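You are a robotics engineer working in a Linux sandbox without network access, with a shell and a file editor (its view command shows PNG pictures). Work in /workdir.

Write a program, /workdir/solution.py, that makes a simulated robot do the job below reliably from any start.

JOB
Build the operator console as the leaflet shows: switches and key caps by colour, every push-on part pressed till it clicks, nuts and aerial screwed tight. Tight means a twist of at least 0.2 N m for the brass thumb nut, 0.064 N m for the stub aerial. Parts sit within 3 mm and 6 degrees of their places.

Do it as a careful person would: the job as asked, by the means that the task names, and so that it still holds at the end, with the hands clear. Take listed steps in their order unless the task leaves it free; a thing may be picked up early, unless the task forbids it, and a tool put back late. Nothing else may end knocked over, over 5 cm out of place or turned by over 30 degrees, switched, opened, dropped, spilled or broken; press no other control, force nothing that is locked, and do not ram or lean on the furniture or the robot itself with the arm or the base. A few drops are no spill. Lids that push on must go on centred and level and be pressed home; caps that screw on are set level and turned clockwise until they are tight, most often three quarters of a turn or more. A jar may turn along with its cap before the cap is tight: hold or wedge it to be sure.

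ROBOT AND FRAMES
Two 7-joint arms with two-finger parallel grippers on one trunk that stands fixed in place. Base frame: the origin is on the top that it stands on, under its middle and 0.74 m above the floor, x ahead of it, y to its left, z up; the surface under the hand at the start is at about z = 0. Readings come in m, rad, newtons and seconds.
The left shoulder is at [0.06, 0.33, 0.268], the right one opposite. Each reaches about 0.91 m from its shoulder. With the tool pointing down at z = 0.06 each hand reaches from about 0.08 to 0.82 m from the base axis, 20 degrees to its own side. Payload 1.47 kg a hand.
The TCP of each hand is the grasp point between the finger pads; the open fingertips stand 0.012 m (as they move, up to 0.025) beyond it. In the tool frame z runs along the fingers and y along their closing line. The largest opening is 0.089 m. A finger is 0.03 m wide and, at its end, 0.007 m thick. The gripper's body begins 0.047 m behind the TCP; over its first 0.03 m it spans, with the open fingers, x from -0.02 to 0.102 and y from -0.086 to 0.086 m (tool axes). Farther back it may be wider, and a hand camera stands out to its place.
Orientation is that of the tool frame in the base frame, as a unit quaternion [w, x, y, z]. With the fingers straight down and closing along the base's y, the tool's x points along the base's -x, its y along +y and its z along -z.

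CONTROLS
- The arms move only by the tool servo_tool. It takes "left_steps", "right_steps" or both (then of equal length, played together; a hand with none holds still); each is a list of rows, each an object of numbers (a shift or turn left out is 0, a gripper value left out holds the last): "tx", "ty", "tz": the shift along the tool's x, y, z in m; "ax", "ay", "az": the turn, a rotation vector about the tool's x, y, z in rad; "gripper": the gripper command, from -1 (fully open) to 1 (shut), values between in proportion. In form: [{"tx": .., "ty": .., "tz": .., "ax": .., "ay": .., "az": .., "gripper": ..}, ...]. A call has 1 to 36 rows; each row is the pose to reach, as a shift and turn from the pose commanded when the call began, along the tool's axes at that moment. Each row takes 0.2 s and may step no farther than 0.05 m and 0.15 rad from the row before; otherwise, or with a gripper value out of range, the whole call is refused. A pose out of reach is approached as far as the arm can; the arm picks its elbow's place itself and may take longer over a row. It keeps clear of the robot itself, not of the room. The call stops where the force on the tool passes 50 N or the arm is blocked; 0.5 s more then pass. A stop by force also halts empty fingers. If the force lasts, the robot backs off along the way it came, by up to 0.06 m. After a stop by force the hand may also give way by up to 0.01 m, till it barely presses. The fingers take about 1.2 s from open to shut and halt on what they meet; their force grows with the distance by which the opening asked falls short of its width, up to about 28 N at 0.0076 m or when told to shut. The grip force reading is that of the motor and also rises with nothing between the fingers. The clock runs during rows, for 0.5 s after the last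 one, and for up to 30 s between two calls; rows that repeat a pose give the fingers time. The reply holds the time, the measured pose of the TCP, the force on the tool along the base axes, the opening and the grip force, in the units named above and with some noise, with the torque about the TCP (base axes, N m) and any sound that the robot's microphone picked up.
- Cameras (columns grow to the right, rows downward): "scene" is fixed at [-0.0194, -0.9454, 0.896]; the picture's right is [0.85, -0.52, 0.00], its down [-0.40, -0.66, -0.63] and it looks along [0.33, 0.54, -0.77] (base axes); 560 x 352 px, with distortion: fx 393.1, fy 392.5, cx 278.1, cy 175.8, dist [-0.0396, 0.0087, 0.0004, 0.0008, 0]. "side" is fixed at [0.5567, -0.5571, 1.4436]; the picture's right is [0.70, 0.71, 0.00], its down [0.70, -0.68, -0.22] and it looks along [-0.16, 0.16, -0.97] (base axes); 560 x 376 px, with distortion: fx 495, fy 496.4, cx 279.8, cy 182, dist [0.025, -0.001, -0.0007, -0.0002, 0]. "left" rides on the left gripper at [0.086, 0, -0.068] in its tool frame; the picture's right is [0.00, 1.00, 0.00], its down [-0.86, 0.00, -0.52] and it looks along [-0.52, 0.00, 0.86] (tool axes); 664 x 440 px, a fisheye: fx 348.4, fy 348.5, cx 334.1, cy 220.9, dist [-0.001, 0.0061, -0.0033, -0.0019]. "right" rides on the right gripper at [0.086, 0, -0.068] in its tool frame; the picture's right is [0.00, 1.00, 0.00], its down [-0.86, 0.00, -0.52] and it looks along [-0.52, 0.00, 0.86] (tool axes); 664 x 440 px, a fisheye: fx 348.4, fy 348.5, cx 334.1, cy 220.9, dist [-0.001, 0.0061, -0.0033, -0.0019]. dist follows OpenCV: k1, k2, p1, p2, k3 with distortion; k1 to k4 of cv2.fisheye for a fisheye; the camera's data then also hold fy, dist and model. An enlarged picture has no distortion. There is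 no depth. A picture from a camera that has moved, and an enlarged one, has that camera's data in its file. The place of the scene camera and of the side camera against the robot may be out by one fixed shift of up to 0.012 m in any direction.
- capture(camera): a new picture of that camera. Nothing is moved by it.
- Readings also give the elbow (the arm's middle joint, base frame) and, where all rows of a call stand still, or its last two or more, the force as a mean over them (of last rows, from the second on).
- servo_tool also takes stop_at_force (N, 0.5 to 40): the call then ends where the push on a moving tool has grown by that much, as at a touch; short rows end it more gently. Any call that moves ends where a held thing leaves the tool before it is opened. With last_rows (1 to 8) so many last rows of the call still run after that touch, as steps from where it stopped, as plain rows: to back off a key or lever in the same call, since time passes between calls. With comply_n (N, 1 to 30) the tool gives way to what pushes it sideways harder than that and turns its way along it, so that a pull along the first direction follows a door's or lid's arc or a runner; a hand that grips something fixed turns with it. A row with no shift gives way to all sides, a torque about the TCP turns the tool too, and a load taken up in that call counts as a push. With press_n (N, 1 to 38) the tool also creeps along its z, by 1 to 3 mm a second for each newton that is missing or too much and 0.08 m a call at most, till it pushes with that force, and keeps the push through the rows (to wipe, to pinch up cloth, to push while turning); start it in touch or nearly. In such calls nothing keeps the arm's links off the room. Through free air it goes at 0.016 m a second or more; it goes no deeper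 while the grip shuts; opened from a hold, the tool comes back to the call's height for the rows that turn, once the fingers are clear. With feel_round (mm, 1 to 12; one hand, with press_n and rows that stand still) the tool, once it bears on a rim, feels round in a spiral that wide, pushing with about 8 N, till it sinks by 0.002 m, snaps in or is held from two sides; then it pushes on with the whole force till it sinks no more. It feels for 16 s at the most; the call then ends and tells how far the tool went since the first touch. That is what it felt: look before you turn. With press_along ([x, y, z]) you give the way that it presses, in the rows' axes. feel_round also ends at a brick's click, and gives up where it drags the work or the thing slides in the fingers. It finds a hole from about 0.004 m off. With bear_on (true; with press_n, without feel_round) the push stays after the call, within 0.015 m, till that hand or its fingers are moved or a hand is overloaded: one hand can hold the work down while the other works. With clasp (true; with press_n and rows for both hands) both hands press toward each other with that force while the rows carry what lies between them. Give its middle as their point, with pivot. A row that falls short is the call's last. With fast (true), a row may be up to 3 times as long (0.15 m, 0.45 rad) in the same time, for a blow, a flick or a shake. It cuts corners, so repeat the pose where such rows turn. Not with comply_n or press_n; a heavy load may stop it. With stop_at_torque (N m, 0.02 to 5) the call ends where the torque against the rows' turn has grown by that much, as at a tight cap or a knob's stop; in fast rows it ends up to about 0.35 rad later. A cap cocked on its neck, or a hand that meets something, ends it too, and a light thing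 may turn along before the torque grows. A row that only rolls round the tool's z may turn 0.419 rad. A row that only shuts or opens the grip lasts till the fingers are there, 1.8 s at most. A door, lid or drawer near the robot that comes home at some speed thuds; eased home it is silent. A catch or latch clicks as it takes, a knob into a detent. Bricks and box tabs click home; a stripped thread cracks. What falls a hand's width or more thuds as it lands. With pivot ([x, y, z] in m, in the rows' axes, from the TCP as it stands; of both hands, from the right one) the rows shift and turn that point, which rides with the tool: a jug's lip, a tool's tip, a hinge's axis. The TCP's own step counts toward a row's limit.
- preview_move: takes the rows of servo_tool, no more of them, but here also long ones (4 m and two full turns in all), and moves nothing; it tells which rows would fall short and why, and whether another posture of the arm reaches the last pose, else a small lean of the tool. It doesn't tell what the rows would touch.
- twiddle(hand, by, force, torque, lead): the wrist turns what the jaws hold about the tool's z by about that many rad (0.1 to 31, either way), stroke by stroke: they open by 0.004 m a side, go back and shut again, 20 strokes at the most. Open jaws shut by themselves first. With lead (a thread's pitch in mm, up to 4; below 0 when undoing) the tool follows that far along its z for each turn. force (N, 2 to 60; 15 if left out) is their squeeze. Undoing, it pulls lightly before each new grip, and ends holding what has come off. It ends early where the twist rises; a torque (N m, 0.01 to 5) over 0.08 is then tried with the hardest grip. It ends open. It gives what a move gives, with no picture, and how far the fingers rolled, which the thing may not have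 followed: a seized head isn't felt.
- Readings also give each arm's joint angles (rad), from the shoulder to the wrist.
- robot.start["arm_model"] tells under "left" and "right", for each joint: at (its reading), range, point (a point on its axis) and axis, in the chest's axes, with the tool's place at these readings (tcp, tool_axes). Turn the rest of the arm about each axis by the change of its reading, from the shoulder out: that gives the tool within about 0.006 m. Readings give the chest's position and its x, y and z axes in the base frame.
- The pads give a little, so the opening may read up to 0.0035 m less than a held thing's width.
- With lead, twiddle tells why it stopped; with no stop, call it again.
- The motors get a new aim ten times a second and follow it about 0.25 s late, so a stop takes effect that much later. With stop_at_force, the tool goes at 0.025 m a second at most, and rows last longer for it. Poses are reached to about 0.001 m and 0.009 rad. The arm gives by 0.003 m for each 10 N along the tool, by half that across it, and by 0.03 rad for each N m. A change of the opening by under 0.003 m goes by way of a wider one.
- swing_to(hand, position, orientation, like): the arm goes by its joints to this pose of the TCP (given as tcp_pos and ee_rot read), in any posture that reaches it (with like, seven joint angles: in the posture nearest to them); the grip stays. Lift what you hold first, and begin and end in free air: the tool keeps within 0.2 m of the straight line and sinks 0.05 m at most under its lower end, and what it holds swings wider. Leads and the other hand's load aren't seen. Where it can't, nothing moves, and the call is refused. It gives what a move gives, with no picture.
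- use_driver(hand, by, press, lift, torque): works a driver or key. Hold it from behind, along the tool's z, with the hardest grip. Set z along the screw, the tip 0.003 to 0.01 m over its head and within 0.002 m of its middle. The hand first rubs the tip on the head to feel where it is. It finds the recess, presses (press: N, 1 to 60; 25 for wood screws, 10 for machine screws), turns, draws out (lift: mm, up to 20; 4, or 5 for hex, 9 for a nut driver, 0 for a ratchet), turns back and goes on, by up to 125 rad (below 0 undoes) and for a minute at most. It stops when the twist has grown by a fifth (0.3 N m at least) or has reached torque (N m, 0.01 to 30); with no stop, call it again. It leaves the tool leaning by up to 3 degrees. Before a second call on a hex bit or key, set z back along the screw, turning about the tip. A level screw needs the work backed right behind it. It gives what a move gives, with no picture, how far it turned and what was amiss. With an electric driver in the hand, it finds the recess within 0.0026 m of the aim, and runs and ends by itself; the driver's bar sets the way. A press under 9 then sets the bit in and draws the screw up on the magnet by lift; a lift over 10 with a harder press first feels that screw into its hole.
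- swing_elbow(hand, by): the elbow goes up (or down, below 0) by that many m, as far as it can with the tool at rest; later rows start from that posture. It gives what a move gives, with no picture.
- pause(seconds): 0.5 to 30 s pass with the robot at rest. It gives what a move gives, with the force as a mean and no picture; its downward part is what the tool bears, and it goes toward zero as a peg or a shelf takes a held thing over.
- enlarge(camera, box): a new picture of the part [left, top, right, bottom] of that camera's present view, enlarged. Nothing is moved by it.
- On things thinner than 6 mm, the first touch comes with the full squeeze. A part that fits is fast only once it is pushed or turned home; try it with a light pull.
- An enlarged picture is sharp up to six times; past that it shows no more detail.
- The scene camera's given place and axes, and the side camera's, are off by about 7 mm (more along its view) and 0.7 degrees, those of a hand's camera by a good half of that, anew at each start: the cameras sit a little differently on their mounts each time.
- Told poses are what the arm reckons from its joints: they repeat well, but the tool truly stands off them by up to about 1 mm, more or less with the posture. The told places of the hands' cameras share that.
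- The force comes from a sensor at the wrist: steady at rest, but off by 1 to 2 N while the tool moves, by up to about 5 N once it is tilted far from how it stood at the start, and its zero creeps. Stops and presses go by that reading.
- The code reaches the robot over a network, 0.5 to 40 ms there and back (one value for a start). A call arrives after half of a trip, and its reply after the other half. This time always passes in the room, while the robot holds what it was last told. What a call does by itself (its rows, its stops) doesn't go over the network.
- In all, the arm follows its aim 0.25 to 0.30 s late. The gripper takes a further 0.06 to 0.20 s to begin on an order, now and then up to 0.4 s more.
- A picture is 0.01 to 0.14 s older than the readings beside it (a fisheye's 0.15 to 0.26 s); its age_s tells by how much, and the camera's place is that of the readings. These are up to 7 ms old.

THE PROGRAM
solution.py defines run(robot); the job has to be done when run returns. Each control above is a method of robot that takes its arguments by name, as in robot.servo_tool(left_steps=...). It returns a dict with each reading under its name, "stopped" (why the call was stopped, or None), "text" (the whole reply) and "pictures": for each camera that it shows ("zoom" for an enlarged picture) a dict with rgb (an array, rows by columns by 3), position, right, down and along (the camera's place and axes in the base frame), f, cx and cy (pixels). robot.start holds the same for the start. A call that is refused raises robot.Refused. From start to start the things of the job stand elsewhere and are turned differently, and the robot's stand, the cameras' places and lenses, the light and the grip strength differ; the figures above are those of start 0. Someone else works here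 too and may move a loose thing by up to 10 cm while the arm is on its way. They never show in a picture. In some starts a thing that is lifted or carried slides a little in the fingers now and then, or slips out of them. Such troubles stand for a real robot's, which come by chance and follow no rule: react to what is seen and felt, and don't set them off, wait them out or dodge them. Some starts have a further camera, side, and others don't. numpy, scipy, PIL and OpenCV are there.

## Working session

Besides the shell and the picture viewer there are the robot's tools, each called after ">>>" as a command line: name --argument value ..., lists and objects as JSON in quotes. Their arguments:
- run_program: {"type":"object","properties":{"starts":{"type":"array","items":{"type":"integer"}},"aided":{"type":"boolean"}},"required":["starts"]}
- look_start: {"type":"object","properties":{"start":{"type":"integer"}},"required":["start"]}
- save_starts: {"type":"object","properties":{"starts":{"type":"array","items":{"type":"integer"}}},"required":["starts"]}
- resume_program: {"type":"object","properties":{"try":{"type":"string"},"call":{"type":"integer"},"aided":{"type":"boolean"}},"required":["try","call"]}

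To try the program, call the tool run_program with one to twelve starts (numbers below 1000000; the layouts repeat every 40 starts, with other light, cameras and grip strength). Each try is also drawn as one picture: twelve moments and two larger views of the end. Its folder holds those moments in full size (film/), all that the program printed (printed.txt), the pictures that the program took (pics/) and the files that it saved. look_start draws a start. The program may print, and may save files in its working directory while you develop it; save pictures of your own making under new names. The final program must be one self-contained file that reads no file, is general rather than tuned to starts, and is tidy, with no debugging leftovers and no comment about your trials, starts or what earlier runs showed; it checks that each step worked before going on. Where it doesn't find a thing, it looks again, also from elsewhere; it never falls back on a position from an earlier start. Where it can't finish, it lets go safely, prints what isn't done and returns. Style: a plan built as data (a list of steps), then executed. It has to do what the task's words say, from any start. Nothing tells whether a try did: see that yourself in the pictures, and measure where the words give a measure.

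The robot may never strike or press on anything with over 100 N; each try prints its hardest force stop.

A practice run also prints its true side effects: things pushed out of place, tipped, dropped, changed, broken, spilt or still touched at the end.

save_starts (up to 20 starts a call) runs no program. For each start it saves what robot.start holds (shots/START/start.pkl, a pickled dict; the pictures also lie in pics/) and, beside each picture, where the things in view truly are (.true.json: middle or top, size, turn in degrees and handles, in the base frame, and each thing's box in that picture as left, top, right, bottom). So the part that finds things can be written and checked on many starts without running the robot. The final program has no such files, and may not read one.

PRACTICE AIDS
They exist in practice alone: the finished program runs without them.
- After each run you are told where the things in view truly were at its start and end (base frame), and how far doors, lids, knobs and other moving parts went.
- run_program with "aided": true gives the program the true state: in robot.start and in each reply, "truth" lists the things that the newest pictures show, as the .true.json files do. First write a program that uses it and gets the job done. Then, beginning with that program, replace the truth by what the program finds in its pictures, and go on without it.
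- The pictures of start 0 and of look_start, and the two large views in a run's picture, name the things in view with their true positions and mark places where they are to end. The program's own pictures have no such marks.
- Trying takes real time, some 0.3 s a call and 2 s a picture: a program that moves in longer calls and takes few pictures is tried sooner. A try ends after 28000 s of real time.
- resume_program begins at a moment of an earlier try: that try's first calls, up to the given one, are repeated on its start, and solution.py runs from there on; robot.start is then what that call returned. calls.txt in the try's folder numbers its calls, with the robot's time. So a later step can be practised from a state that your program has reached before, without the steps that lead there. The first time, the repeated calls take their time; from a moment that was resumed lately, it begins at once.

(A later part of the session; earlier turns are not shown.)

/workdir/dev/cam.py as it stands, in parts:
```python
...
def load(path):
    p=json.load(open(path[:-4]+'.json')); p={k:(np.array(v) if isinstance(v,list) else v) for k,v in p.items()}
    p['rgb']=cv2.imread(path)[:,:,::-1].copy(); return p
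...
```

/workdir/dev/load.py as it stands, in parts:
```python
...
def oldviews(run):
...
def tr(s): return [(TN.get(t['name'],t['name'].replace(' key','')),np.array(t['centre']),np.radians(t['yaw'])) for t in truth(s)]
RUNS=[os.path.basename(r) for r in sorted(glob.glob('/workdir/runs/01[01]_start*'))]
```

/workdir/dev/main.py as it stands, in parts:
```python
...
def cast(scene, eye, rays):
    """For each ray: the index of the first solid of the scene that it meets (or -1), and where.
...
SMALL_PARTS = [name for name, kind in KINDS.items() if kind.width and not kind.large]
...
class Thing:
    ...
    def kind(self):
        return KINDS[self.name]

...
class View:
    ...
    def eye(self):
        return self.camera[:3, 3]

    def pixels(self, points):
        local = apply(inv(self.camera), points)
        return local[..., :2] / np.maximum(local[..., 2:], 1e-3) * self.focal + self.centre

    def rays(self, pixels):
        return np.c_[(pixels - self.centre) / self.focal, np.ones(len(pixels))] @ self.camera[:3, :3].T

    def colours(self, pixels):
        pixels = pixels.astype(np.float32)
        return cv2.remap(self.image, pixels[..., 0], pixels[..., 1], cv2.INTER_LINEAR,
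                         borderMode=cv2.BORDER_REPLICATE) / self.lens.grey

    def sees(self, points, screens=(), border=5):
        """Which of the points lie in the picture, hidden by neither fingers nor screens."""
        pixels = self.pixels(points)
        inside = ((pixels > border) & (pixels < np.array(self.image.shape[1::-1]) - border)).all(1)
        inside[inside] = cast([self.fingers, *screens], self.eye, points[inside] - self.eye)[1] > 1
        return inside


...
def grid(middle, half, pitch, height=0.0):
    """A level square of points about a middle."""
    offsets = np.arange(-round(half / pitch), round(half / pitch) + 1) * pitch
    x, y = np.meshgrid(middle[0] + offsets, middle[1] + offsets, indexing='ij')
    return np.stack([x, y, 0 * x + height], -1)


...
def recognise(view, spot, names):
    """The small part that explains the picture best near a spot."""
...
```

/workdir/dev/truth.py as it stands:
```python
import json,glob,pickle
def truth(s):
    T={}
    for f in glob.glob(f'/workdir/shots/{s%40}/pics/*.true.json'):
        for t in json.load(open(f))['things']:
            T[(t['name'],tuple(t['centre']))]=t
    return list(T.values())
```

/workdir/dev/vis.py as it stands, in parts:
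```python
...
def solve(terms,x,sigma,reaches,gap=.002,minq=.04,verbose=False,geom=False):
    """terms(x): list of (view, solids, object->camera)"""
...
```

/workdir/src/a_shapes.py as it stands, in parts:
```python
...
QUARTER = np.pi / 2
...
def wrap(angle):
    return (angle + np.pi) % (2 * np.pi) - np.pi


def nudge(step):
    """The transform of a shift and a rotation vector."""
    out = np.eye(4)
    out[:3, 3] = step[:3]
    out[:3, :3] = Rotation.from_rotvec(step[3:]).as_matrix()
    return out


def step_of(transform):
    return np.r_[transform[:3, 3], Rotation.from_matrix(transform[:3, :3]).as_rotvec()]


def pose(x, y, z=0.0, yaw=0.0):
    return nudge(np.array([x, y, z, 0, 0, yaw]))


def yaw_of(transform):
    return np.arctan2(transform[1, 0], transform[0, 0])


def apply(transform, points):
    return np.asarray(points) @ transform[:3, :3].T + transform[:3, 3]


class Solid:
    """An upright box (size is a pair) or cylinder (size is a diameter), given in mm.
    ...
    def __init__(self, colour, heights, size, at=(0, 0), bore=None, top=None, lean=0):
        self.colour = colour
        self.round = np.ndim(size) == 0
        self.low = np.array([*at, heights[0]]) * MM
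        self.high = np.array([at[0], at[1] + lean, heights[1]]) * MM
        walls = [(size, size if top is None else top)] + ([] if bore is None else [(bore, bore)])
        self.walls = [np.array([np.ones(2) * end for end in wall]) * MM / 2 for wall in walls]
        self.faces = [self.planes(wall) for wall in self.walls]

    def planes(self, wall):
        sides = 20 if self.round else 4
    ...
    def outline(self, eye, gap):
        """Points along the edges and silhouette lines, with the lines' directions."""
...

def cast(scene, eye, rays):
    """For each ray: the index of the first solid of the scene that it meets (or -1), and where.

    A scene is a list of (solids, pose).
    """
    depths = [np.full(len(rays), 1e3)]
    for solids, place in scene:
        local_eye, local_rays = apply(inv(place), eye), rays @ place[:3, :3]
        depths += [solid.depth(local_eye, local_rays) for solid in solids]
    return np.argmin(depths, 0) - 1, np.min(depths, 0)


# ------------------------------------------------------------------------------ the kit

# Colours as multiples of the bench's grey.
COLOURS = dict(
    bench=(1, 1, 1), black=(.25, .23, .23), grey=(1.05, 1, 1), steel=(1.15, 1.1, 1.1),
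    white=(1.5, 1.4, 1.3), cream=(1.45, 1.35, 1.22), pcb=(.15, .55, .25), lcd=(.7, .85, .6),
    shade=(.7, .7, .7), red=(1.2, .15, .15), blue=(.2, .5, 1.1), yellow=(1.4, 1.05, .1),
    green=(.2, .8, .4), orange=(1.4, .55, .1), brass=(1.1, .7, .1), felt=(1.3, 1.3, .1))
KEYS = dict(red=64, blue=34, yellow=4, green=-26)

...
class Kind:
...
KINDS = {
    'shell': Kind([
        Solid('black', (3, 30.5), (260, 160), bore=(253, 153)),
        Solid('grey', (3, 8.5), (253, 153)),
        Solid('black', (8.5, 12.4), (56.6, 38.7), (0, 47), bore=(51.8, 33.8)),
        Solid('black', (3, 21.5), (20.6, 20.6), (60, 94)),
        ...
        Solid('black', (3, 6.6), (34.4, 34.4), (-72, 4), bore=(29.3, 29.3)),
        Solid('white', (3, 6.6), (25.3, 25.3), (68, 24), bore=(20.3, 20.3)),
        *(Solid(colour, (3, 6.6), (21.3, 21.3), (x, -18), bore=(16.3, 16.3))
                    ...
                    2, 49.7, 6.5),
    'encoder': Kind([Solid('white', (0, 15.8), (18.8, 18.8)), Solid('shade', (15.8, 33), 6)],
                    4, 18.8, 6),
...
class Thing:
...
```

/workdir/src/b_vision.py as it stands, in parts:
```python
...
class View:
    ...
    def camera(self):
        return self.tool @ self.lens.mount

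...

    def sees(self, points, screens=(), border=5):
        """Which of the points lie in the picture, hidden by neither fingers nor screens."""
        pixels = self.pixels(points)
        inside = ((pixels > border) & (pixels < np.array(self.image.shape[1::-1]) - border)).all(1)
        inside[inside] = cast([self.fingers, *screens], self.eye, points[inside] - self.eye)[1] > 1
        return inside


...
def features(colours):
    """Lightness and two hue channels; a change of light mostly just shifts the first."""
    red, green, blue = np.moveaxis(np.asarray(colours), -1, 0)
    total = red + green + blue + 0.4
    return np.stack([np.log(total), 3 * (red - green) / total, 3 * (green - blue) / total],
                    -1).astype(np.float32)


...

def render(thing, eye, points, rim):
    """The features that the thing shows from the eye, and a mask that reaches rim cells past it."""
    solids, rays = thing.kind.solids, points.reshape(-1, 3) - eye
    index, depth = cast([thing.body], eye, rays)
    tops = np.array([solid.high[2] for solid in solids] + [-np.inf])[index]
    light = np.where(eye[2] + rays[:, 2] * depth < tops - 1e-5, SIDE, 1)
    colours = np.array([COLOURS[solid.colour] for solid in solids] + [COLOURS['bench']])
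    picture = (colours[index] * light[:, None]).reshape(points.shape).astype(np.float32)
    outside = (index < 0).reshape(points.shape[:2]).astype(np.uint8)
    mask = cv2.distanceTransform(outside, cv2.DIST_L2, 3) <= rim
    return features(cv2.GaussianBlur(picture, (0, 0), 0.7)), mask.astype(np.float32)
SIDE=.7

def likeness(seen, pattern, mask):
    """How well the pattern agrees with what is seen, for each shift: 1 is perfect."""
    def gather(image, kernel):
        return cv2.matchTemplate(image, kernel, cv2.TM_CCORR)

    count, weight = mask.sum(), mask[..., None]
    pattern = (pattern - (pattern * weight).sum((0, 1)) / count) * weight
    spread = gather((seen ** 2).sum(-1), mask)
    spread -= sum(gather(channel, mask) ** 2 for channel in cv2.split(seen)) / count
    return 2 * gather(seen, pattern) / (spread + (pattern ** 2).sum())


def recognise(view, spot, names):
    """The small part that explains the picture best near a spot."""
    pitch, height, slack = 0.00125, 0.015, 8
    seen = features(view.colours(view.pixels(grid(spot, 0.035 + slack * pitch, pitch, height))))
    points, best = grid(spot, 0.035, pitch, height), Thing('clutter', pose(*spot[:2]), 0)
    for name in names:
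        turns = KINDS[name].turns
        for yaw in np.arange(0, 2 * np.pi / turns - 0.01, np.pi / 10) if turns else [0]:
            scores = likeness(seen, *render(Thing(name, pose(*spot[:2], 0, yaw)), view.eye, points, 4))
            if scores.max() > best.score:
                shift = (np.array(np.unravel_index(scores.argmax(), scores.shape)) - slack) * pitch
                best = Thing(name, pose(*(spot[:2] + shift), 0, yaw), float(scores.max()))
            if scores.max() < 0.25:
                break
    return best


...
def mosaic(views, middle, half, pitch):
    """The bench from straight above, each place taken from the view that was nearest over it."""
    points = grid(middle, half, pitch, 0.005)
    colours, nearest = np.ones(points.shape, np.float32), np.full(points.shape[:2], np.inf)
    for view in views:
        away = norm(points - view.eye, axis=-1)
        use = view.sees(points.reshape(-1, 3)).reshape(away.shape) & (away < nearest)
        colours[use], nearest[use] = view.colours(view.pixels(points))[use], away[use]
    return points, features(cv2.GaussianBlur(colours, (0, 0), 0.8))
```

View /workdir/tmp/a.png

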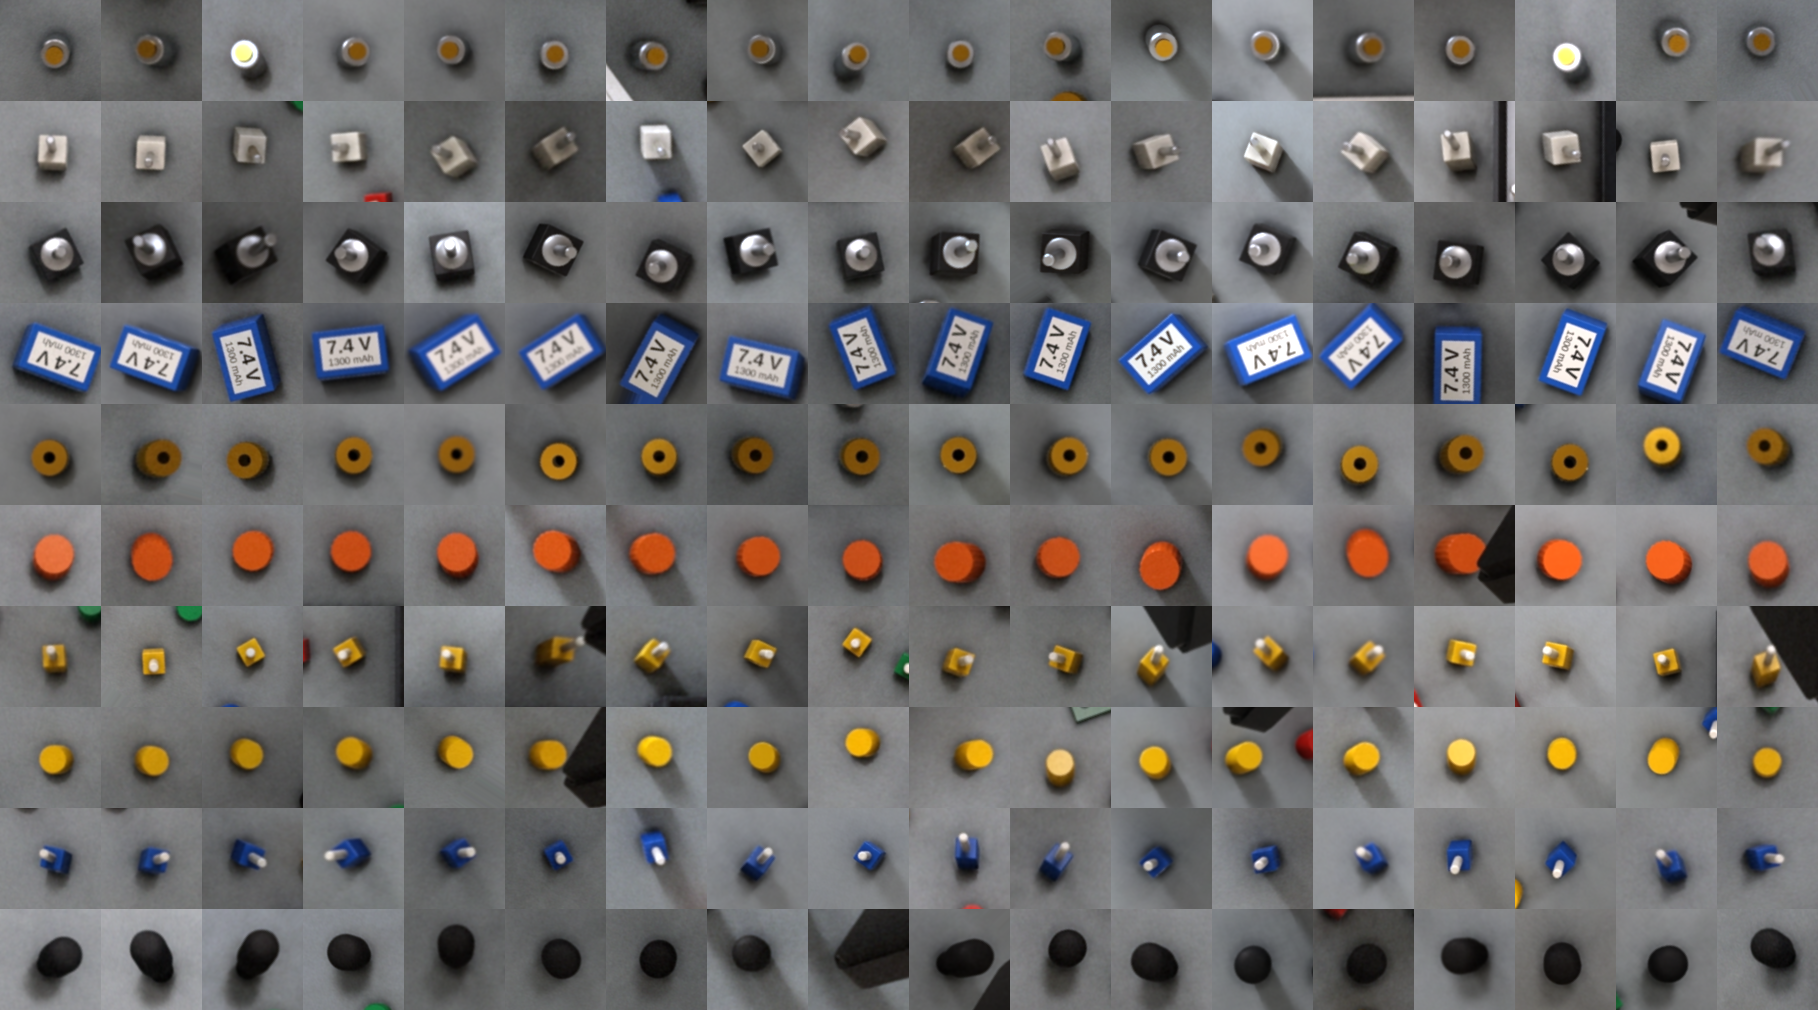

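```bash
cd /workdir; cat > dev/t_col.py <<'E'
from load import *
acc={}
import collections
S=pickle.load(open('/workdir/tmp/small.pkl','rb'))
for run in RUNS[::2]+RUNS[1:4:2]:
    s=int(run.split('start')[1]); V=oldviews(run)
    items=[(n,c,v) for n,c,yaw in tr(s) for v in V if n in SMALL_PARTS and v.sees(c[None],border=50)[0]]
    items+=[(r[3],np.r_[r[5][:2],.015],V[r[1]]) for r in S if r[0]==run and r[3] in('red cap','red switch','blue cap','aerial') and r[4]>.74]
    for n,c,v in items:
        t=recognise(v,c,[n]); P=grid(t.middle,.035,.0008,.015); col=v.colours(v.pixels(P)).reshape(-1,3); rays=P.reshape(-1,3)-v.eye
        if t.name=='clutter': continue
        idx,d=cast([t.body],v.eye,rays); z=v.eye[2]+rays[:,2]*d; m=(idx>=0).reshape(P.shape[:2]).astype(np.uint8)
        dist=cv2.distanceTransform(1-m,cv2.DIST_L2,3).ravel()*.8; bg=np.median(col[dist>14],0)
        for k,so in enumerate(t.kind.solids):
            for top in(1,0):
                u=((idx==k)&((z>so.high[2]-1e-5)==top)); u=cv2.erode(u.reshape(m.shape).astype(np.uint8),np.ones((2,2))).ravel()>0
                if u.sum()>4: acc.setdefault((n,k,so.colour,top),[]).append(np.median(col[u],0)/bg)
        acc.setdefault((n,9,'halo',0),[]).append([np.mean(col[(dist>a)&(dist<=b)]/bg) for a,b in((1,2.5),(2.5,5),(5,8))])
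for k in sorted(acc): print(k,len(acc[k]),np.median(acc[k],0).round(2))
E
export OMP_NUM_THREADS=1; python3 dev/t_col.py
```

```text
('aerial', 0, 'black', 0) 4 [0.1  0.09 0.1 ]
('aerial', 0, 'black', 1) 1 [0.15 0.14 0.15]
('aerial', 1, 'black', 0) 4 [0.11 0.1  0.1 ]
('aerial', 2, 'black', 0) 4 [0.16 0.15 0.15]
('aerial', 2, 'black', 1) 4 [0.25 0.23 0.24]
('aerial', 9, 'halo', 0) 4 [0.55 0.79 0.95]
('battery', 0, 'blue', 0) 15 [0.31 0.47 0.84]
('battery', 0, 'blue', 1) 15 [0.33 0.7  1.42]
('battery', 1, 'white', 1) 15 [1.96 1.9  1.86]
('battery', 9, 'halo', 0) 15 [0.61 0.71 0.82]
('blue cap', 0, 'blue', 0) 9 [0.14 0.26 0.48]
('blue cap', 1, 'blue', 0) 10 [0.15 0.36 0.86]
('blue cap', 1, 'blue', 1) 10 [0.25 0.61 1.38]
('blue cap', 9, 'halo', 0) 10 [0.66 0.78 0.91]
('blue switch', 0, 'blue', 0) 18 [0.19 0.29 0.51]
('blue switch', 0, 'blue', 1) 18 [0.21 0.45 0.96]
('blue switch', 1, 'white', 0) 18 [0.85 0.81 0.87]
('blue switch', 1, 'white', 1) 18 [1.7  1.63 1.58]
('blue switch', 9, 'halo', 0) 18 [0.66 0.76 0.87]
('encoder', 0, 'white', 0) 15 [0.87 0.82 0.75]
('encoder', 0, 'white', 1) 15 [1.55 1.43 1.32]
('encoder', 1, 'shade', 0) 15 [0.92 0.89 0.8 ]
('encoder', 1, 'shade', 1) 15 [1.22 1.16 1.12]
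('encoder', 9, 'halo', 0) 15 [0.74 0.8  0.88]
('green cap', 0, 'green', 0) 15 [0.15 0.38 0.23]
('green cap', 1, 'green', 0) 17 [0.13 0.62 0.29]
('green cap', 1, 'green', 1) 17 [0.22 0.97 0.47]
('green cap', 9, 'halo', 0) 17 [0.61 0.74 0.87]
('green switch', 0, 'green', 0) 15 [0.18 0.41 0.22]
('green switch', 0, 'green', 1) 18 [0.23 0.77 0.41]
('green switch', 1, 'white', 0) 16 [0.69 0.75 0.58]
('green switch', 1, 'white', 1) 18 [1.66 1.57 1.49]
('green switch', 9, 'halo', 0) 18 [0.66 0.76 0.88]
('grip', 0, 'black', 0) 2 [0.33 0.33 0.31]
('grip', 2, 'black', 0) 12 [0.15 0.13 0.13]
('grip', 3, 'black', 0) 15 [0.16 0.14 0.14]
('grip', 3, 'black', 1) 15 [0.22 0.2  0.19]
('grip', 9, 'halo', 0) 15 [0.64 0.77 0.85]
('joystick', 0, 'black', 0) 15 [0.17 0.16 0.15]
('joystick', 0, 'black', 1) 15 [0.29 0.27 0.26]
('joystick', 1, 'steel', 0) 15 [1.26 1.18 1.14]
('joystick', 2, 'steel', 0) 15 [0.7  0.66 0.64]
('joystick', 2, 'steel', 1) 15 [1.33 1.26 1.24]
('joystick', 9, 'halo', 0) 15 [0.54 0.69 0.84]
('knob', 0, 'orange', 0) 12 [0.69 0.24 0.15]
('knob', 0, 'orange', 1) 14 [1.7  0.69 0.2 ]
('knob', 9, 'halo', 0) 14 [0.62 0.72 0.85]
('motor', 0, 'steel', 0) 33 [0.52 0.52 0.5 ]
('motor', 0, 'steel', 1) 35 [1.1  1.01 0.95]
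('motor', 1, 'brass', 0) 20 [0.99 0.78 0.49]
('motor', 1, 'brass', 1) 35 [1.19 0.78 0.15]
('motor', 9, 'halo', 0) 35 [0.65 0.75 0.87]
('nut', 1, 'brass', 0) 18 [0.55 0.42 0.21]
('nut', 1, 'brass', 1) 24 [1.24 0.79 0.14]
('nut', 2, 'black', 1) 24 [0.22 0.13 0.03]
('nut', 9, 'halo', 0) 24 [0.58 0.7  0.83]
('red cap', 0, 'red', 0) 11 [0.57 0.18 0.16]
('red cap', 1, 'red', 0) 11 [0.77 0.16 0.12]
('red cap', 1, 'red', 1) 11 [1.49 0.25 0.19]
('red cap', 9, 'halo', 0) 11 [0.67 0.78 0.9 ]
('red switch', 0, 'red', 0) 11 [0.6  0.13 0.1 ]
('red switch', 0, 'red', 1) 12 [1.25 0.25 0.2 ]
('red switch', 1, 'white', 0) 11 [1.16 0.87 0.79]
('red switch', 1, 'white', 1) 12 [1.84 1.75 1.67]
('red switch', 9, 'halo', 0) 12 [0.67 0.76 0.87]
('yellow cap', 0, 'yellow', 0) 18 [0.77 0.56 0.17]
('yellow cap', 1, 'yellow', 0) 18 [1.23 0.85 0.08]
('yellow cap', 1, 'yellow', 1) 18 [1.8  1.32 0.08]
('yellow cap', 9, 'halo', 0) 18 [0.66 0.74 0.88]
('yellow switch', 0, 'yellow', 0) 16 [0.63 0.44 0.11]
('yellow switch', 0, 'yellow', 1) 19 [1.57 1.16 0.2 ]
('yellow switch', 1, 'white', 0) 16 [1.02 0.82 0.46]
('yellow switch', 1, 'white', 1) 19 [1.78 1.65 1.53]
('yellow switch', 9, 'halo', 0) 19 [0.69 0.78 0.89]
```

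```bash
cd /workdir/src; python3 - <<'E'
import re
a=open('a_shapes.py').read()
a=a.replace("""        self.faces = [self.planes(wall) for wall in self.walls]
""","""        self.faces = [self.planes(wall) for wall in self.walls]
        self.side_light = 0.55 + 0.45 * self.faces[0][0][2:, 2].max()
""")
a=re.sub(r"COLOURS = dict\(.*?\)\)\nKEYS","""COLOURS = dict(
    black=(.25, .23, .23), grey=(1, .96, .96), steel=(1.2, 1.12, 1.08), white=(1.85, 1.8, 1.7),
    cream=(1.55, 1.43, 1.3), pcb=(.2, .6, .3), lcd=(.8, .9, .7), shade=(.75, .75, .75),
    red=(1.4, .25, .2), blue=(.25, .58, 1.25), yellow=(1.7, 1.25, .12), green=(.22, .9, .44),
    orange=(1.7, .69, .2), brass=(1.22, .78, .14), felt=(1.5, 1.55, .15))
KEYS""",a,flags=re.S)
a=a.replace("""Kind([Solid('white', (0, 15.8), (18.8, 18.8)), Solid('shade', (15.8, 33), 6)]""","""Kind([Solid('cream', (0, 15.8), (18.8, 18.8)), Solid('steel', (15.8, 33), 6)]""")
a=a.replace("Solid('white', (3, 6.6), (25.3","Solid('cream', (3, 6.6), (25.3")
i=a.index('def cast('); j=a.index('# ------------------------------------------------------------------------------ the kit')
a=a[:i]+'''def cast(scene, eye, rays):
    """The depth and the colour that each ray meets in a scene, a list of (solids, pose)."""
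    nearest, colours = np.full(len(rays), np.inf), np.ones((len(rays), 3))
    for solids, place in scene:
        start, ways = apply(inv(place), eye), rays @ place[:3, :3]
        for solid in solids:
            depth = solid.depth(start, ways)
            hit = depth < nearest
            on_top = start[2] + ways[hit, 2] * depth[hit] > solid.high[2] - 1e-6
            nearest[hit] = depth[hit]
            colours[hit] = np.outer(np.where(on_top, 1, solid.side_light), COLOURS[solid.colour])
    return nearest, colours


'''+a[j:]
open('a_shapes.py','w').write(a)
b=open('b_vision.py').read()
b=b.replace("self.eye)[1] > 1","self.eye)[0] > 1")
i=b.index('def render('); j=b.index('def likeness')
b=b[:i]+'''def render(thing, eye, points, rim):
    """The features that a thing shows on a grid of points, and a mask that ends a rim past it."""
    depth, colours = cast([thing.body], eye, points.reshape(-1, 3) - eye)
    outside = np.isinf(depth).reshape(points.shape[:2])
    away = cv2.distanceTransform(outside.astype(np.uint8), cv2.DIST_L2, 3) * norm(points[0, 1] - points[0, 0])
    shadow = 1 - 0.5 * outside * np.exp(-away / 0.005)
    picture = cv2.GaussianBlur(colours.reshape(points.shape) * shadow[..., None], (0, 0), 0.7)
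    return features(picture), (away <= rim).astype(np.float32)


'''+b[j:]
b=b.replace("0.00125, 0.015, 8","0.00125, 0.015, 13").replace("view.eye, points, 4))","view.eye, points, 0.007))").replace("scores.max() < 0.25","scores.max() < 0.35")
b+='''def guesses(name, points, seen, yaws, count):
    """The likeliest distinct poses of a large thing in a mosaic."""
    pitch = norm(points[0, 1] - points[0, 0])
    half = 1.25 * norm(KINDS[name].solids[0].walls[0]) / np.sqrt(2) + 0.02
    pattern, mask = render(Thing(name, np.eye(4)), np.array([0, 0, 9.0]), grid((0, 0), half, pitch), 0.02)
    radius, found = len(mask) // 2, []
    seen = np.pad(seen, [(radius, radius)] * 2 + [(0, 0)], mode='edge')
    for yaw in yaws:
        turn = cv2.getRotationMatrix2D((radius, radius), np.degrees(yaw), 1)
        scores = likeness(seen, *(cv2.warpAffine(image, turn, mask.shape) for image in (pattern, mask)))
        spot = points.reshape(-1, 3)[scores.argmax()]
        found.append(Thing(name, pose(*spot[:2], 0, yaw), float(scores.max())))
    distinct = []
    for thing in sorted(found, key=lambda thing: -thing.score):
        steps = [step_of(inv(other.place) @ thing.place) for other in distinct]
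        if all(norm(step[:2]) > 0.04 or abs(step[5]) > 0.4 for step in steps):
            distinct.append(thing)
    return distinct[:count]


def expected_edges(view, bodies, others, gap):
    """Visible edge points of the bodies, with their pixels, normals and steps in colour."""
    points, directions = [], []
    for solids, place in bodies:
        for solid in solids:
            local, ways = solid.outline(apply(inv(place), view.eye), gap)
            points.append(apply(place, local))
            directions.append(ways @ place[:3, :3].T)
    points, directions = np.vstack(points), np.vstack(directions)
    pixels, depth = view.pixels(points), apply(inv(view.camera), points)[:, 2]
    along = (view.pixels(points + 1e-4 * directions) - pixels) * (depth / view.focal / 1e-4)[:, None]
    keep = view.frames(pixels) & (norm(along, axis=1) > 0.25)
    points, pixels, depth, along = points[keep], pixels[keep], depth[keep], along[keep]
    normals = along[:, ::-1] * [-1, 1] / norm(along, axis=1)[:, None]
    aside = normals * (0.00025 * view.focal / depth)[:, None]
    sides = np.vstack([pixels - aside, pixels + aside])
    met, colours = cast([*bodies, *others, view.fingers], view.eye, view.rays(sides))
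    colours[np.isinf(met)] = 0.75
    steps = np.subtract(*np.split(stress_hue(colours), 2)[::-1])
    keep = (np.abs(np.minimum(*np.split(met, 2)) - depth) < 0.0015) & (norm(steps, axis=1) > 0.17)
    return points[keep], pixels[keep], normals[keep], steps[keep]


def stress_hue(colours):
    return colours - 0.6 * colours.mean(-1, keepdims=True)


def find_edges(view, pixels, normals, steps, reach):
    """How far along its normal each edge truly lies (in pixels), and whether it was seen."""
    offsets = np.arange(-np.ceil(reach) - 2, np.ceil(reach) + 3)
    lines = pixels[:, None] + offsets[:, None] * normals[:, None]
    along = normals[:, None, ::-1] * [1.5, -1.5]
    profile = stress_hue(sum(view.colours(lines + side * along) for side in (-1, 0, 1)) / 3)
    slope = np.einsum('nkc,nc->nk', profile[:, 2:] - profile[:, :-2], steps)
    slope /= 2 * (steps ** 2).sum(1)[:, None]
    before, middle, after = slope[:, :-2], slope[:, 1:-1], slope[:, 2:]
    peaks = middle * (middle >= before) * (middle > after) * (middle > 0.04)
    best = (peaks * np.exp(-0.5 * (offsets[2:-2] / reach) ** 2)).argmax(1)
    at = np.arange(len(best)), best
    between = (before - after)[at] / np.minimum(2 * (before + after - 2 * middle)[at], -1e-9)
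    return offsets[2:-2][best] + np.clip(between, -0.5, 0.5), peaks[at] > 0


def align(views, bodies, spread, reach, gap, others=(), mount_spread=None):
    """Fits the bodies, as one rigid whole, to the edges in the views.

    The spreads tell how far the first body's pose (and the camera's mount, which is then
    corrected too) may be off. Returns its pose and the share of edges that agree.
    """
    anchor, agreed = bodies[0][1], 0.0
    bodies = [(solids, inv(anchor) @ place) for solids, place in bodies]
    prior = np.r_[spread, np.full(6, 1e-7) if mount_spread is None else mount_spread] ** -2.0
    total = np.zeros(12)
    for span in np.geomspace(reach, 0.0004, 5):
        placed, rows = [(solids, anchor @ place) for solids, place in bodies], []
        for view in views:
            points, pixels, normals, steps = expected_edges(view, placed, others, gap)
            if len(points) == 0:
                continue
            seen = apply(inv(view.camera), points)
            scale = view.focal / seen[:, 2]
            window = max(1.5, span * np.median(scale))
            offsets, found = find_edges(view, pixels, normals, steps, window)
            pull = np.c_[normals, -(normals * seen[:, :2]).sum(1) / seen[:, 2]] * scale[:, None]
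            drag = pull @ view.camera[:3, :3].T @ anchor[:3, :3]
            rows.append(np.c_[drag, np.cross(apply(inv(anchor), points), drag), -pull,
                              -np.cross(seen, pull), offsets, found, 0 * offsets + window])
        if not rows:
            return anchor, 0.0
        rates, (offsets, found, window) = np.vstack(rows)[:, :12], np.vstack(rows)[:, 12:].T
        change = np.zeros(12)
        for narrowing in np.arange(1.5, 6):
            error = (offsets - rates @ change) / np.maximum(0.6, window / narrowing)
            weights = found / (1 + error ** 2) ** 2 / np.maximum(1, window / 4) ** 2
            change = np.linalg.solve(rates.T @ (rates * weights[:, None]) + np.diag(prior),
                                     rates.T @ (weights * offsets) - prior * total)
        total += change
        anchor = anchor @ nudge(change[:6])
        if mount_spread is not None:
            views[0].lens.mount = views[0].lens.mount @ nudge(change[6:])
        agreed = np.mean(found * (np.abs(offsets - rates @ change) < np.maximum(1.5, 0.8 * window)))
    return anchor, agreed


'''
b=b.replace('''    def sees(self, points, screens=(), border=5):
        """Which of the points lie in the picture, hidden by neither fingers nor screens."""
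        pixels = self.pixels(points)
        inside = ((pixels > border) & (pixels < np.array(self.image.shape[1::-1]) - border)).all(1)
''','''    def frames(self, pixels, border=5):
        return ((pixels > border) & (pixels < np.array(self.image.shape[1::-1]) - border)).all(1)

    def sees(self, points, screens=(), border=5):
        """Which of the points lie in the picture, hidden by neither fingers nor screens."""
        inside = self.frames(self.pixels(points), border)
''')
open('b_vision.py','w').write(b)
E
cd /workdir; cat > dev/t_big.py <<'E'
from load import *
import time
from multiprocessing import Pool
cv2.setNumThreads(1)
def one(run):
    s=int(run.split('start')[1]); V=oldviews(run); T={n:(c,y) for n,c,y in tr(s)}; t0=time.time(); out=[run]
    P,F=mosaic(V,(.38,-.17),.8,.004); k=np.abs(P[:,0,0]-.38)<.4; P,F=P[k],F[k]
    for n in('shell','board','plate','leaflet','ball'):
        yaws={'leaflet':-QUARTER+np.arange(-.3,.31,.05),'ball':[0]}.get(n,np.arange(0,6.28,np.pi/30))
        G=guesses(n,P,F,yaws,3); o=[]
        for g in G:
            vs=sorted(V,key=lambda v:norm(v.eye-g.middle))[:3]
            p,a=align(vs,[g.body],[.01,.01,1e-5,1e-5,1e-5,.1],.012,.005)
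            o.append(f'{g.score:.2f}/{a:.2f} {p[:2,3].round(3)} {np.degrees(yaw_of(p)):.0f}'+(' OK' if n in T and norm(T[n][0][:2]-p[:2,3])<.012 and abs(wrap(T[n][1]-yaw_of(p)))<.1 else ''))
        out.append(f'  {n}: '+' | '.join(o))
    return '\n'.join(out)+f' t={time.time()-t0:.0f}'
if __name__=='__main__':
    for r in Pool(2).map(one,RUNS[:int(sys.argv[1])]): print(r)
E
export OMP_NUM_THREADS=1; time python3 dev/t_small.py 4; python3 dev/t_big.py 4
```

```text
[23, 22, 19, 20]
motor 13 [0.6  0.74 0.8  0.88] [] | other [0.77, 0.72, 0.55, 0.53, 0.39, 0.36, 0.34, 0.32]
battery 2 [0.61 0.63 0.73 0.86] [] | other [0.85, 0.76, 0.76, 0.7, 0.61, 0.56, 0.52, 0.49]
encoder 9 [0.59 0.6  0.66 0.81] [('joystick', 0.6), ('joystick', 0.59)] | other [0.8, 0.54, 0.53, 0.53, 0.51, 0.5, 0.49, 0.49]
joystick 1 [0.76 0.76 0.76 0.76] [] | other [0.85, 0.8, 0.77, 0.72, 0.71, 0.69, 0.68, 0.66]
nut 15 [0.76 0.79 0.86 0.91] [] | other [0.39, 0.39, 0.39, 0.36, 0.33]
knob 6 [0.83 0.86 0.91 0.97] [] | other [0.76, 0.75, 0.74, 0.74, 0.72, 0.65, 0.64, 0.63]
grip 11 [0.85 0.86 0.91 0.96] [] | other [0.87, 0.72, 0.71, 0.7, 0.7, 0.7, 0.69, 0.68]
aerial 0  [] | other [0.9, 0.89, 0.87, 0.85, 0.84, 0.79, 0.78, 0.77]
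red switch 0  [] | other [0.94, 0.94, 0.92, 0.92, 0.91, 0.89, 0.89, 0.89]
blue switch 11 [0.74 0.75 0.8  0.88] [] | other [0.6, 0.59, 0.55, 0.55, 0.53, 0.5, 0.48, 0.38]
yellow switch 9 [0.68 0.68 0.78 0.87] [] | other [0.61, 0.58, 0.55, 0.35, 0.3, 0.28, 0.23]
green switch 11 [0.78 0.8  0.84 0.92] [] | other [0.65, 0.64, 0.62, 0.53, 0.53, 0.52, 0.51, 0.51]
red cap 0  [] | other [0.97, 0.97, 0.95, 0.95, 0.95, 0.95, 0.95, 0.94]
blue cap 0  [] | other [0.96, 0.94, 0.93, 0.91, 0.91, 0.9, 0.9, 0.9]
yellow cap 9 [0.86 0.89 0.92 0.94] [] | other [0.53, 0.53, 0.52, 0.51, 0.49, 0.48, 0.37, 0.35]
green cap 11 [0.75 0.81 0.93 0.97] [] | other [0.59, 0.57, 0.54, 0.54, 0.51, 0.5, 0.49, 0.49]
010_start0
  shell: 0.42/0.03 [ 0.078 -0.538] -103 | 0.42/0.38 [ 0.338 -0.311] -90 | 0.41/0.03 [ 0.049 -0.579] -75
  board: 0.84/0.56 [ 0.277 -0.592] -92 OK | 0.70/0.25 [ 0.277 -0.591] 88 | 0.48/0.11 [ 0.276 -0.596] -72
  plate: 0.76/0.46 [ 0.209 -0.016] -23 OK | 0.64/0.21 [ 0.213 -0.005] 156 | 0.49/0.07 [ 0.219 -0.012] 3
  leaflet: 0.36/0.48 [ 0.631 -0.415] -91 | 0.36/0.10 [0.564 0.404] -91 | 0.28/0.06 [ 0.606 -0.326] -100
  ball: 0.78/0.27 [0.624 0.135] 0 t=5
010_start1
  shell: 0.45/0.55 [ 0.334 -0.316] -91 | 0.40/0.10 [ 0.114 -0.759] 180 | 0.38/0.04 [ 0.215 -0.609] -68
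  board: 0.34/0.04 [0.385 0.211] -176 | 0.32/0.08 [ 0.721 -0.271] -96 | 0.31/0.03 [0.626 0.131] -137
  plate: 0.65/0.62 [0.16  0.022] 81 OK | 0.59/0.25 [0.159 0.017] -99 | 0.42/0.16 [ 0.193 -0.933] 180
  leaflet: 0.35/0.33 [0.337 0.628] -90 | 0.33/0.08 [0.57 0.51] -92 | 0.32/0.20 [ 0.159 -0.97 ] -90
  ball: 0.76/0.30 [0.631 0.142] 0 t=5
010_start2
  shell: 0.47/0.53 [ 0.333 -0.015] -90 | 0.33/0.08 [ 0.586 -0.469] -180 | 0.31/0.26 [ 0.335 -0.015] 90
  board: 0.78/0.40 [ 0.193 -0.38 ] -65 OK | 0.58/0.17 [ 0.192 -0.383] 116 | 0.54/0.08 [ 0.205 -0.375] -42
  plate: 0.67/0.67 [0.254 0.335] -90 OK | 0.54/0.30 [0.254 0.335] 90 | 0.41/0.10 [ 0.193 -0.891] 1
  leaflet: 0.50/0.20 [ 0.158 -0.762] -90
  ball: 0.85/0.21 [0.679 0.321] -0 t=5
010_start3
  shell: 0.43/0.68 [ 0.337 -0.115] -90 | 0.31/0.06 [ 0.645 -0.433] -177 | 0.31/0.34 [ 0.338 -0.116] 90
  board: 0.73/0.70 [ 0.217 -0.438] 174 OK | 0.51/0.17 [ 0.227 -0.419] 156 | 0.50/0.14 [ 0.331 -0.45 ] -6
  plate: 0.82/0.88 [0.276 0.198] -167 OK | 0.66/0.32 [0.276 0.198] 13 | 0.48/0.12 [0.282 0.185] 36
  leaflet: 0.50/0.36 [ 0.16  -0.865] -90 | 0.39/0.45 [ 0.649 -0.134] -85 | 0.36/0.02 [ 0.453 -0.881] -76
  ball: 0.76/0.14 [0.679 0.23 ] -0 t=5
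real	0m42.891s
user	1m21.191s
sys	0m0.262s
```

```bash
cd /workdir/src; python3 - <<'E'
b=open('b_vision.py').read()
i=b.index('def render('); j=b.index('def likeness')
b=b[:i]+'''def render(thing, eye, points, rim):
    """The features that a thing shows on a grid of points, and a mask that ends a rim past it."""
    rays, pitch = points.reshape(-1, 3) - eye, norm(points[0, 1] - points[0, 0])
    depth, colours = cast([thing.body], eye, rays)
    heights = np.maximum(eye[2] + rays[:, 2] * depth, 0).reshape(points.shape[:2])
    sunk = np.maximum(cv2.GaussianBlur(heights, (0, 0), 0.005 / pitch) - heights, 0)
    shadow = 1 - SH * np.tanh(sunk / SC)
    picture = cv2.GaussianBlur(colours.reshape(points.shape) * shadow[..., None], (0, 0), 0.7)
    away = cv2.distanceTransform((heights == 0).astype(np.uint8), cv2.DIST_L2, 3) * pitch
    return features(picture), (away <= rim).astype(np.float32)
SH,SC=.45,.004

'''+b[j:]
i=b.index('def guesses('); j=b.index('def expected_edges')
b=b[:i]+'''def guesses(name, points, seen, yaws, allowed, stress):
    """The likeliest distinct poses of a large thing in a mosaic, with the channels stressed."""
    pitch = norm(points[0, 1] - points[0, 0])
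    half = norm(KINDS[name].solids[0].walls[0][0]) + 0.025
    above = np.array([0, 0, 9.0])
    pattern, mask = render(Thing(name, np.eye(4)), above, grid((0, 0), half, pitch / 2), 0.02)
    radius, found = len(mask) // 4, []
    pattern = cv2.GaussianBlur(pattern, (0, 0), 2.5) * np.float32(stress)
    seen = np.pad(seen, [(radius, radius)] * 2 + [(0, 0)], mode='edge') * np.float32(stress)
    for yaw in yaws:
        turn = cv2.getRotationMatrix2D((len(mask) // 2,) * 2, np.degrees(yaw), 0.5)
        turn[:, 2] += radius - len(mask) // 2
        turned = (cv2.warpAffine(image, turn, (2 * radius + 1,) * 2) for image in (pattern, mask))
        scores = likeness(seen, *turned) * allowed
        spot = points.reshape(-1, 3)[scores.argmax()]
        found.append(Thing(name, pose(*spot[:2], 0, yaw), float(scores.max())))
    distinct = []
    for thing in sorted(found, key=lambda thing: -thing.score):
        steps = [step_of(inv(other.place) @ thing.place) for other in distinct]
        if all(norm(step[:2]) > 0.04 or abs(step[5]) > 0.4 for step in steps):
            distinct.append(thing)
    return distinct[:4]


'''+b[j:]
b=b.replace("features(cv2.GaussianBlur(colours, (0, 0), 0.8))","cv2.GaussianBlur(features(colours), (0, 0), 1.0)")
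open('b_vision.py','w').write(b)
E
cd /workdir; cat > dev/t_big.py <<'E'
from load import *
import time
from multiprocessing import Pool
cv2.setNumThreads(1)
def one(run):
    s=int(run.split('start')[1]); V=oldviews(run); T={n:(c,y) for n,c,y in tr(s)}; t0=time.time(); out=[run]
    P,F=mosaic(V,(.38,-.17),.8,.004); k=np.abs(P[:,0,0]-.38)<.4; P,F=P[k],F[k]; al=1
    for n in('shell','leaflet','board','plate','ball'):
        yaws={'leaflet':-QUARTER+np.arange(-.3,.31,.05),'ball':[0]}.get(n,np.arange(0,6.28,np.pi/30))
        if n!='shell': al=np.abs(P[...,1]-sh[1,3])<.6
        if n=='leaflet': al=norm(P-apply(sh,[0,.31,0]),axis=-1)<.13
        G=guesses(n,P,F,yaws,al,{'board':(0,1,1)}.get(n,(1,1,1))); o=[]; best=0
        for g in G:
            vs=sorted(V,key=lambda v:norm(v.eye-g.middle))[:3 if n=='leaflet' else 1]
            p,a=align(vs,[g.body],[.01,.01,1e-5,1e-5,1e-5,.1],.012,.005)
            if n=='shell' and a*g.score>best: sh,best=p,a*g.score
            o.append((a*g.score,f'{g.score:.2f}/{a:.2f}',(f' {p[:2,3].round(3)} {np.degrees(yaw_of(p)):.0f}' if n not in T else ' OK' if norm(T[n][0][:2]-p[:2,3])<.012 and abs(wrap(T[n][1]-yaw_of(p)))<.1 else ' BAD')))
        o.sort(reverse=True); out.append(f'{n} '+o[0][1]+o[0][2]+(f' ({o[1][1]})' if len(o)>1 else ''))
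    return ' | '.join(out)+f' t={time.time()-t0:.0f}'
if __name__=='__main__':
    for r in Pool(2).map(one,RUNS[:int(sys.argv[1])]): print(r[4:])
E
export OMP_NUM_THREADS=1; python3 dev/t_big.py 14
```

```text
start0 | shell 0.62/0.56 [ 0.341 -0.311] -90 (0.49/0.30) | leaflet 0.40/0.42 [ 0.631 -0.415] -91 (0.29/0.04) | board 0.89/0.75 OK (0.76/0.29) | plate 0.77/0.56 OK (0.67/0.20) | ball 0.82/0.23 [0.623 0.134] -0 t=4
start1 | shell 0.62/0.60 [ 0.333 -0.316] -91 (0.47/0.25) | leaflet 0.34/0.06 [ 0.592 -0.25 ] -92 (0.31/0.06) | board 0.35/0.06 BAD (0.36/0.05) | plate 0.66/0.97 OK (0.57/0.32) | ball 0.80/0.31 [0.631 0.142] -0 t=4
start2 | shell 0.66/0.68 [ 0.333 -0.018] -90 (0.45/0.31) | leaflet 0.32/0.06 [0.636 0.052] -107 (0.34/0.03) | board 0.84/0.75 OK (0.66/0.29) | plate 0.72/0.88 OK (0.61/0.25) | ball 0.88/0.35 [0.673 0.319] 0 t=5
start3 | shell 0.63/0.71 [ 0.337 -0.116] -89 (0.47/0.36) | leaflet 0.48/0.45 [ 0.649 -0.134] -85 (0.30/0.04) | board 0.76/0.84 OK (0.53/0.30) | plate 0.89/0.99 OK (0.76/0.36) | ball 0.80/0.09 [0.68  0.232] 0 t=4
start10 | shell 0.66/0.51 [ 0.334 -0.215] -91 (0.54/0.25) | leaflet 0.45/0.84 [ 0.61  -0.233] -81 (0.33/0.17) | board 0.90/0.78 OK (0.71/0.29) | plate 0.81/0.99 OK (0.67/0.33) | ball 0.87/0.36 [0.524 0.292] -0 t=4
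start12 | shell 0.61/0.58 [ 0.329 -0.211] -91 (0.47/0.29) | leaflet 0.38/0.48 [ 0.65  -0.241] -88 (0.33/0.12) | board 0.67/0.87 OK (0.56/0.37) | plate 0.85/0.99 OK (0.77/0.38) | ball 0.83/0.30 [0.617 0.264] -0 t=5
start16 | shell 0.57/0.39 [0.337 0.084] -90 (0.40/0.34) | leaflet 0.40/0.31 [0.651 0.07 ] -89 (0.31/0.07) | board 0.58/0.91 OK (0.56/0.43) | plate 0.69/0.60 OK (0.55/0.19) | ball 0.83/0.29 [0.637 0.529] -0 t=4
start17 | shell 0.62/0.80 [0.331 0.086] -90 (0.43/0.37) | leaflet 0.37/0.07 [0.612 0.056] -83 (0.40/0.03) | board 0.75/0.94 OK (0.63/0.36) | plate 0.75/0.98 OK (0.65/0.34) | ball 0.80/0.30 [0.67  0.504] -0 t=4
start18 | shell 0.72/0.55 [0.283 0.135] -90 (0.60/0.32) | leaflet 0.46/0.22 [0.574 0.157] -93 | board 0.92/0.95 OK (0.74/0.39) | plate 0.61/0.99 OK (0.51/0.39) | ball 0.77/0.24 [0.61  0.517] 0 t=4
start26 | shell 0.61/0.74 [0.337 0.088] -90 (0.46/0.36) | leaflet 0.29/0.17 [0.645 0.054] -89 (0.29/0.05) | board 0.91/0.83 OK (0.71/0.35) | plate 0.75/0.75 OK (0.63/0.26) | ball 0.74/0.44 [0.566 0.532] 0 t=4
start34 | shell 0.58/0.62 [ 0.333 -0.407] -90 (0.44/0.37) | leaflet 0.32/0.10 [ 0.639 -0.453] -76 (0.40/0.08) | board 0.92/0.97 OK (0.74/0.35) | plate 0.70/0.91 OK (0.59/0.28) | ball 0.85/0.27 [ 0.619 -0.019] -0 t=5
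start35 | shell 0.59/0.65 [ 0.336 -0.417] -90 (0.44/0.39) | leaflet 0.53/0.22 [ 0.652 -0.408] -94 (0.32/0.10) | board 0.64/0.84 OK (0.53/0.39) | plate 0.78/0.61 OK (0.62/0.21) | ball 0.83/0.40 [ 0.677 -0.039] -0 t=4
start8 | shell 0.61/0.77 [ 0.339 -0.415] -90 (0.45/0.40) | leaflet 0.49/0.21 [ 0.66  -0.454] -95 (0.31/0.05) | board 0.67/0.94 OK (0.48/0.15) | plate 0.76/0.99 OK (0.61/0.31) | ball 0.78/0.55 [0.669 0.02 ] 0 t=4
start9 | shell 0.65/0.80 [0.279 0.141] -90 (0.49/0.38) | leaflet 0.36/0.11 [0.6   0.122] -104 (0.45/0.03) | board 0.55/0.90 OK (0.49/0.39) | plate 0.74/0.99 OK (0.64/0.34) | ball 0.79/0.30 [0.555 0.546] -0 t=4
```

```bash
cd /workdir/src; python3 - <<'E'
a=open('a_shapes.py').read()
a=a.replace("pcb=(.2, .6, .3)","pcb=(.38, .68, .44)")
open('a_shapes.py','w').write(a)
b=open('b_vision.py').read()
b=b.replace("""    radius, found = len(mask) // 4, []
""","""    if name == 'leaflet':
        # Only its foot lies on the bench; the rest is torn apart in a mosaic.
        mask *= cells[..., 1] < -0.085
    radius, found = len(mask) // 4, []
""").replace("""    above = np.array([0, 0, 9.0])
    pattern, mask = render(Thing(name, np.eye(4)), above, grid((0, 0), half, pitch / 2), 0.02)
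""","""    cells = grid((0, 0), half, pitch / 2)
    pattern, mask = render(Thing(name, np.eye(4)), np.array([0, 0, 9.0]), cells, 0.02)
""")
open('b_vision.py','w').write(b)
E
cd /workdir; sed -i 's/np.arange(-.3,.31,.05)/np.arange(-.3,.31,.02)/' dev/t_big.py; export OMP_NUM_THREADS=1; python3 dev/t_big.py 14 | cut -d'|' -f3,4
```

```text
 leaflet 0.62/0.64 [ 0.632 -0.347] -91 (0.42/0.41) | board 0.88/0.74 OK (0.73/0.29) 
 leaflet 0.53/0.63 [ 0.617 -0.321] -91 (0.42/0.47) | board 0.51/0.85 OK (0.35/0.24) 
 leaflet 0.67/0.53 [ 0.653 -0.031] -90 (0.55/0.29) | board 0.86/0.75 OK (0.65/0.25) 
 leaflet 0.74/0.47 [ 0.649 -0.134] -85 (0.52/0.34) | board 0.82/0.85 OK (0.53/0.29) 
 leaflet 0.55/0.84 [ 0.61  -0.233] -81 (0.45/0.50) | board 0.85/0.79 OK (0.65/0.28) 
 leaflet 0.65/1.00 [ 0.653 -0.306] -88 (0.46/0.37) | board 0.82/0.87 OK (0.67/0.35) 
 leaflet 0.73/0.42 [0.654 0.066] -90 (0.55/0.18) | board 0.69/0.92 OK (0.65/0.37) 
 leaflet 0.63/0.49 [0.646 0.016] -81 (0.76/0.25) | board 0.88/0.94 OK (0.71/0.34) 
 leaflet 0.57/0.52 [0.613 0.189] -93 (0.33/0.46) | board 0.87/0.94 OK (0.68/0.36) 
 leaflet 0.52/0.63 [0.679 0.069] -89 (0.33/0.30) | board 0.87/0.84 OK (0.65/0.33) 
 leaflet 0.54/0.72 [ 0.624 -0.336] -89 (0.44/0.67) | board 0.86/0.96 OK (0.66/0.38) 
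 leaflet 0.62/0.74 [ 0.661 -0.419] -90 (0.57/0.62) | board 0.77/0.82 OK (0.62/0.40) 
 leaflet 0.61/0.80 [ 0.665 -0.455] -93 (0.50/0.45) | board 0.78/0.90 OK (0.55/0.18) 
 leaflet 0.79/0.71 [0.613 0.122] -88 (0.55/0.51) | board 0.70/0.89 OK (0.61/0.36) 
```

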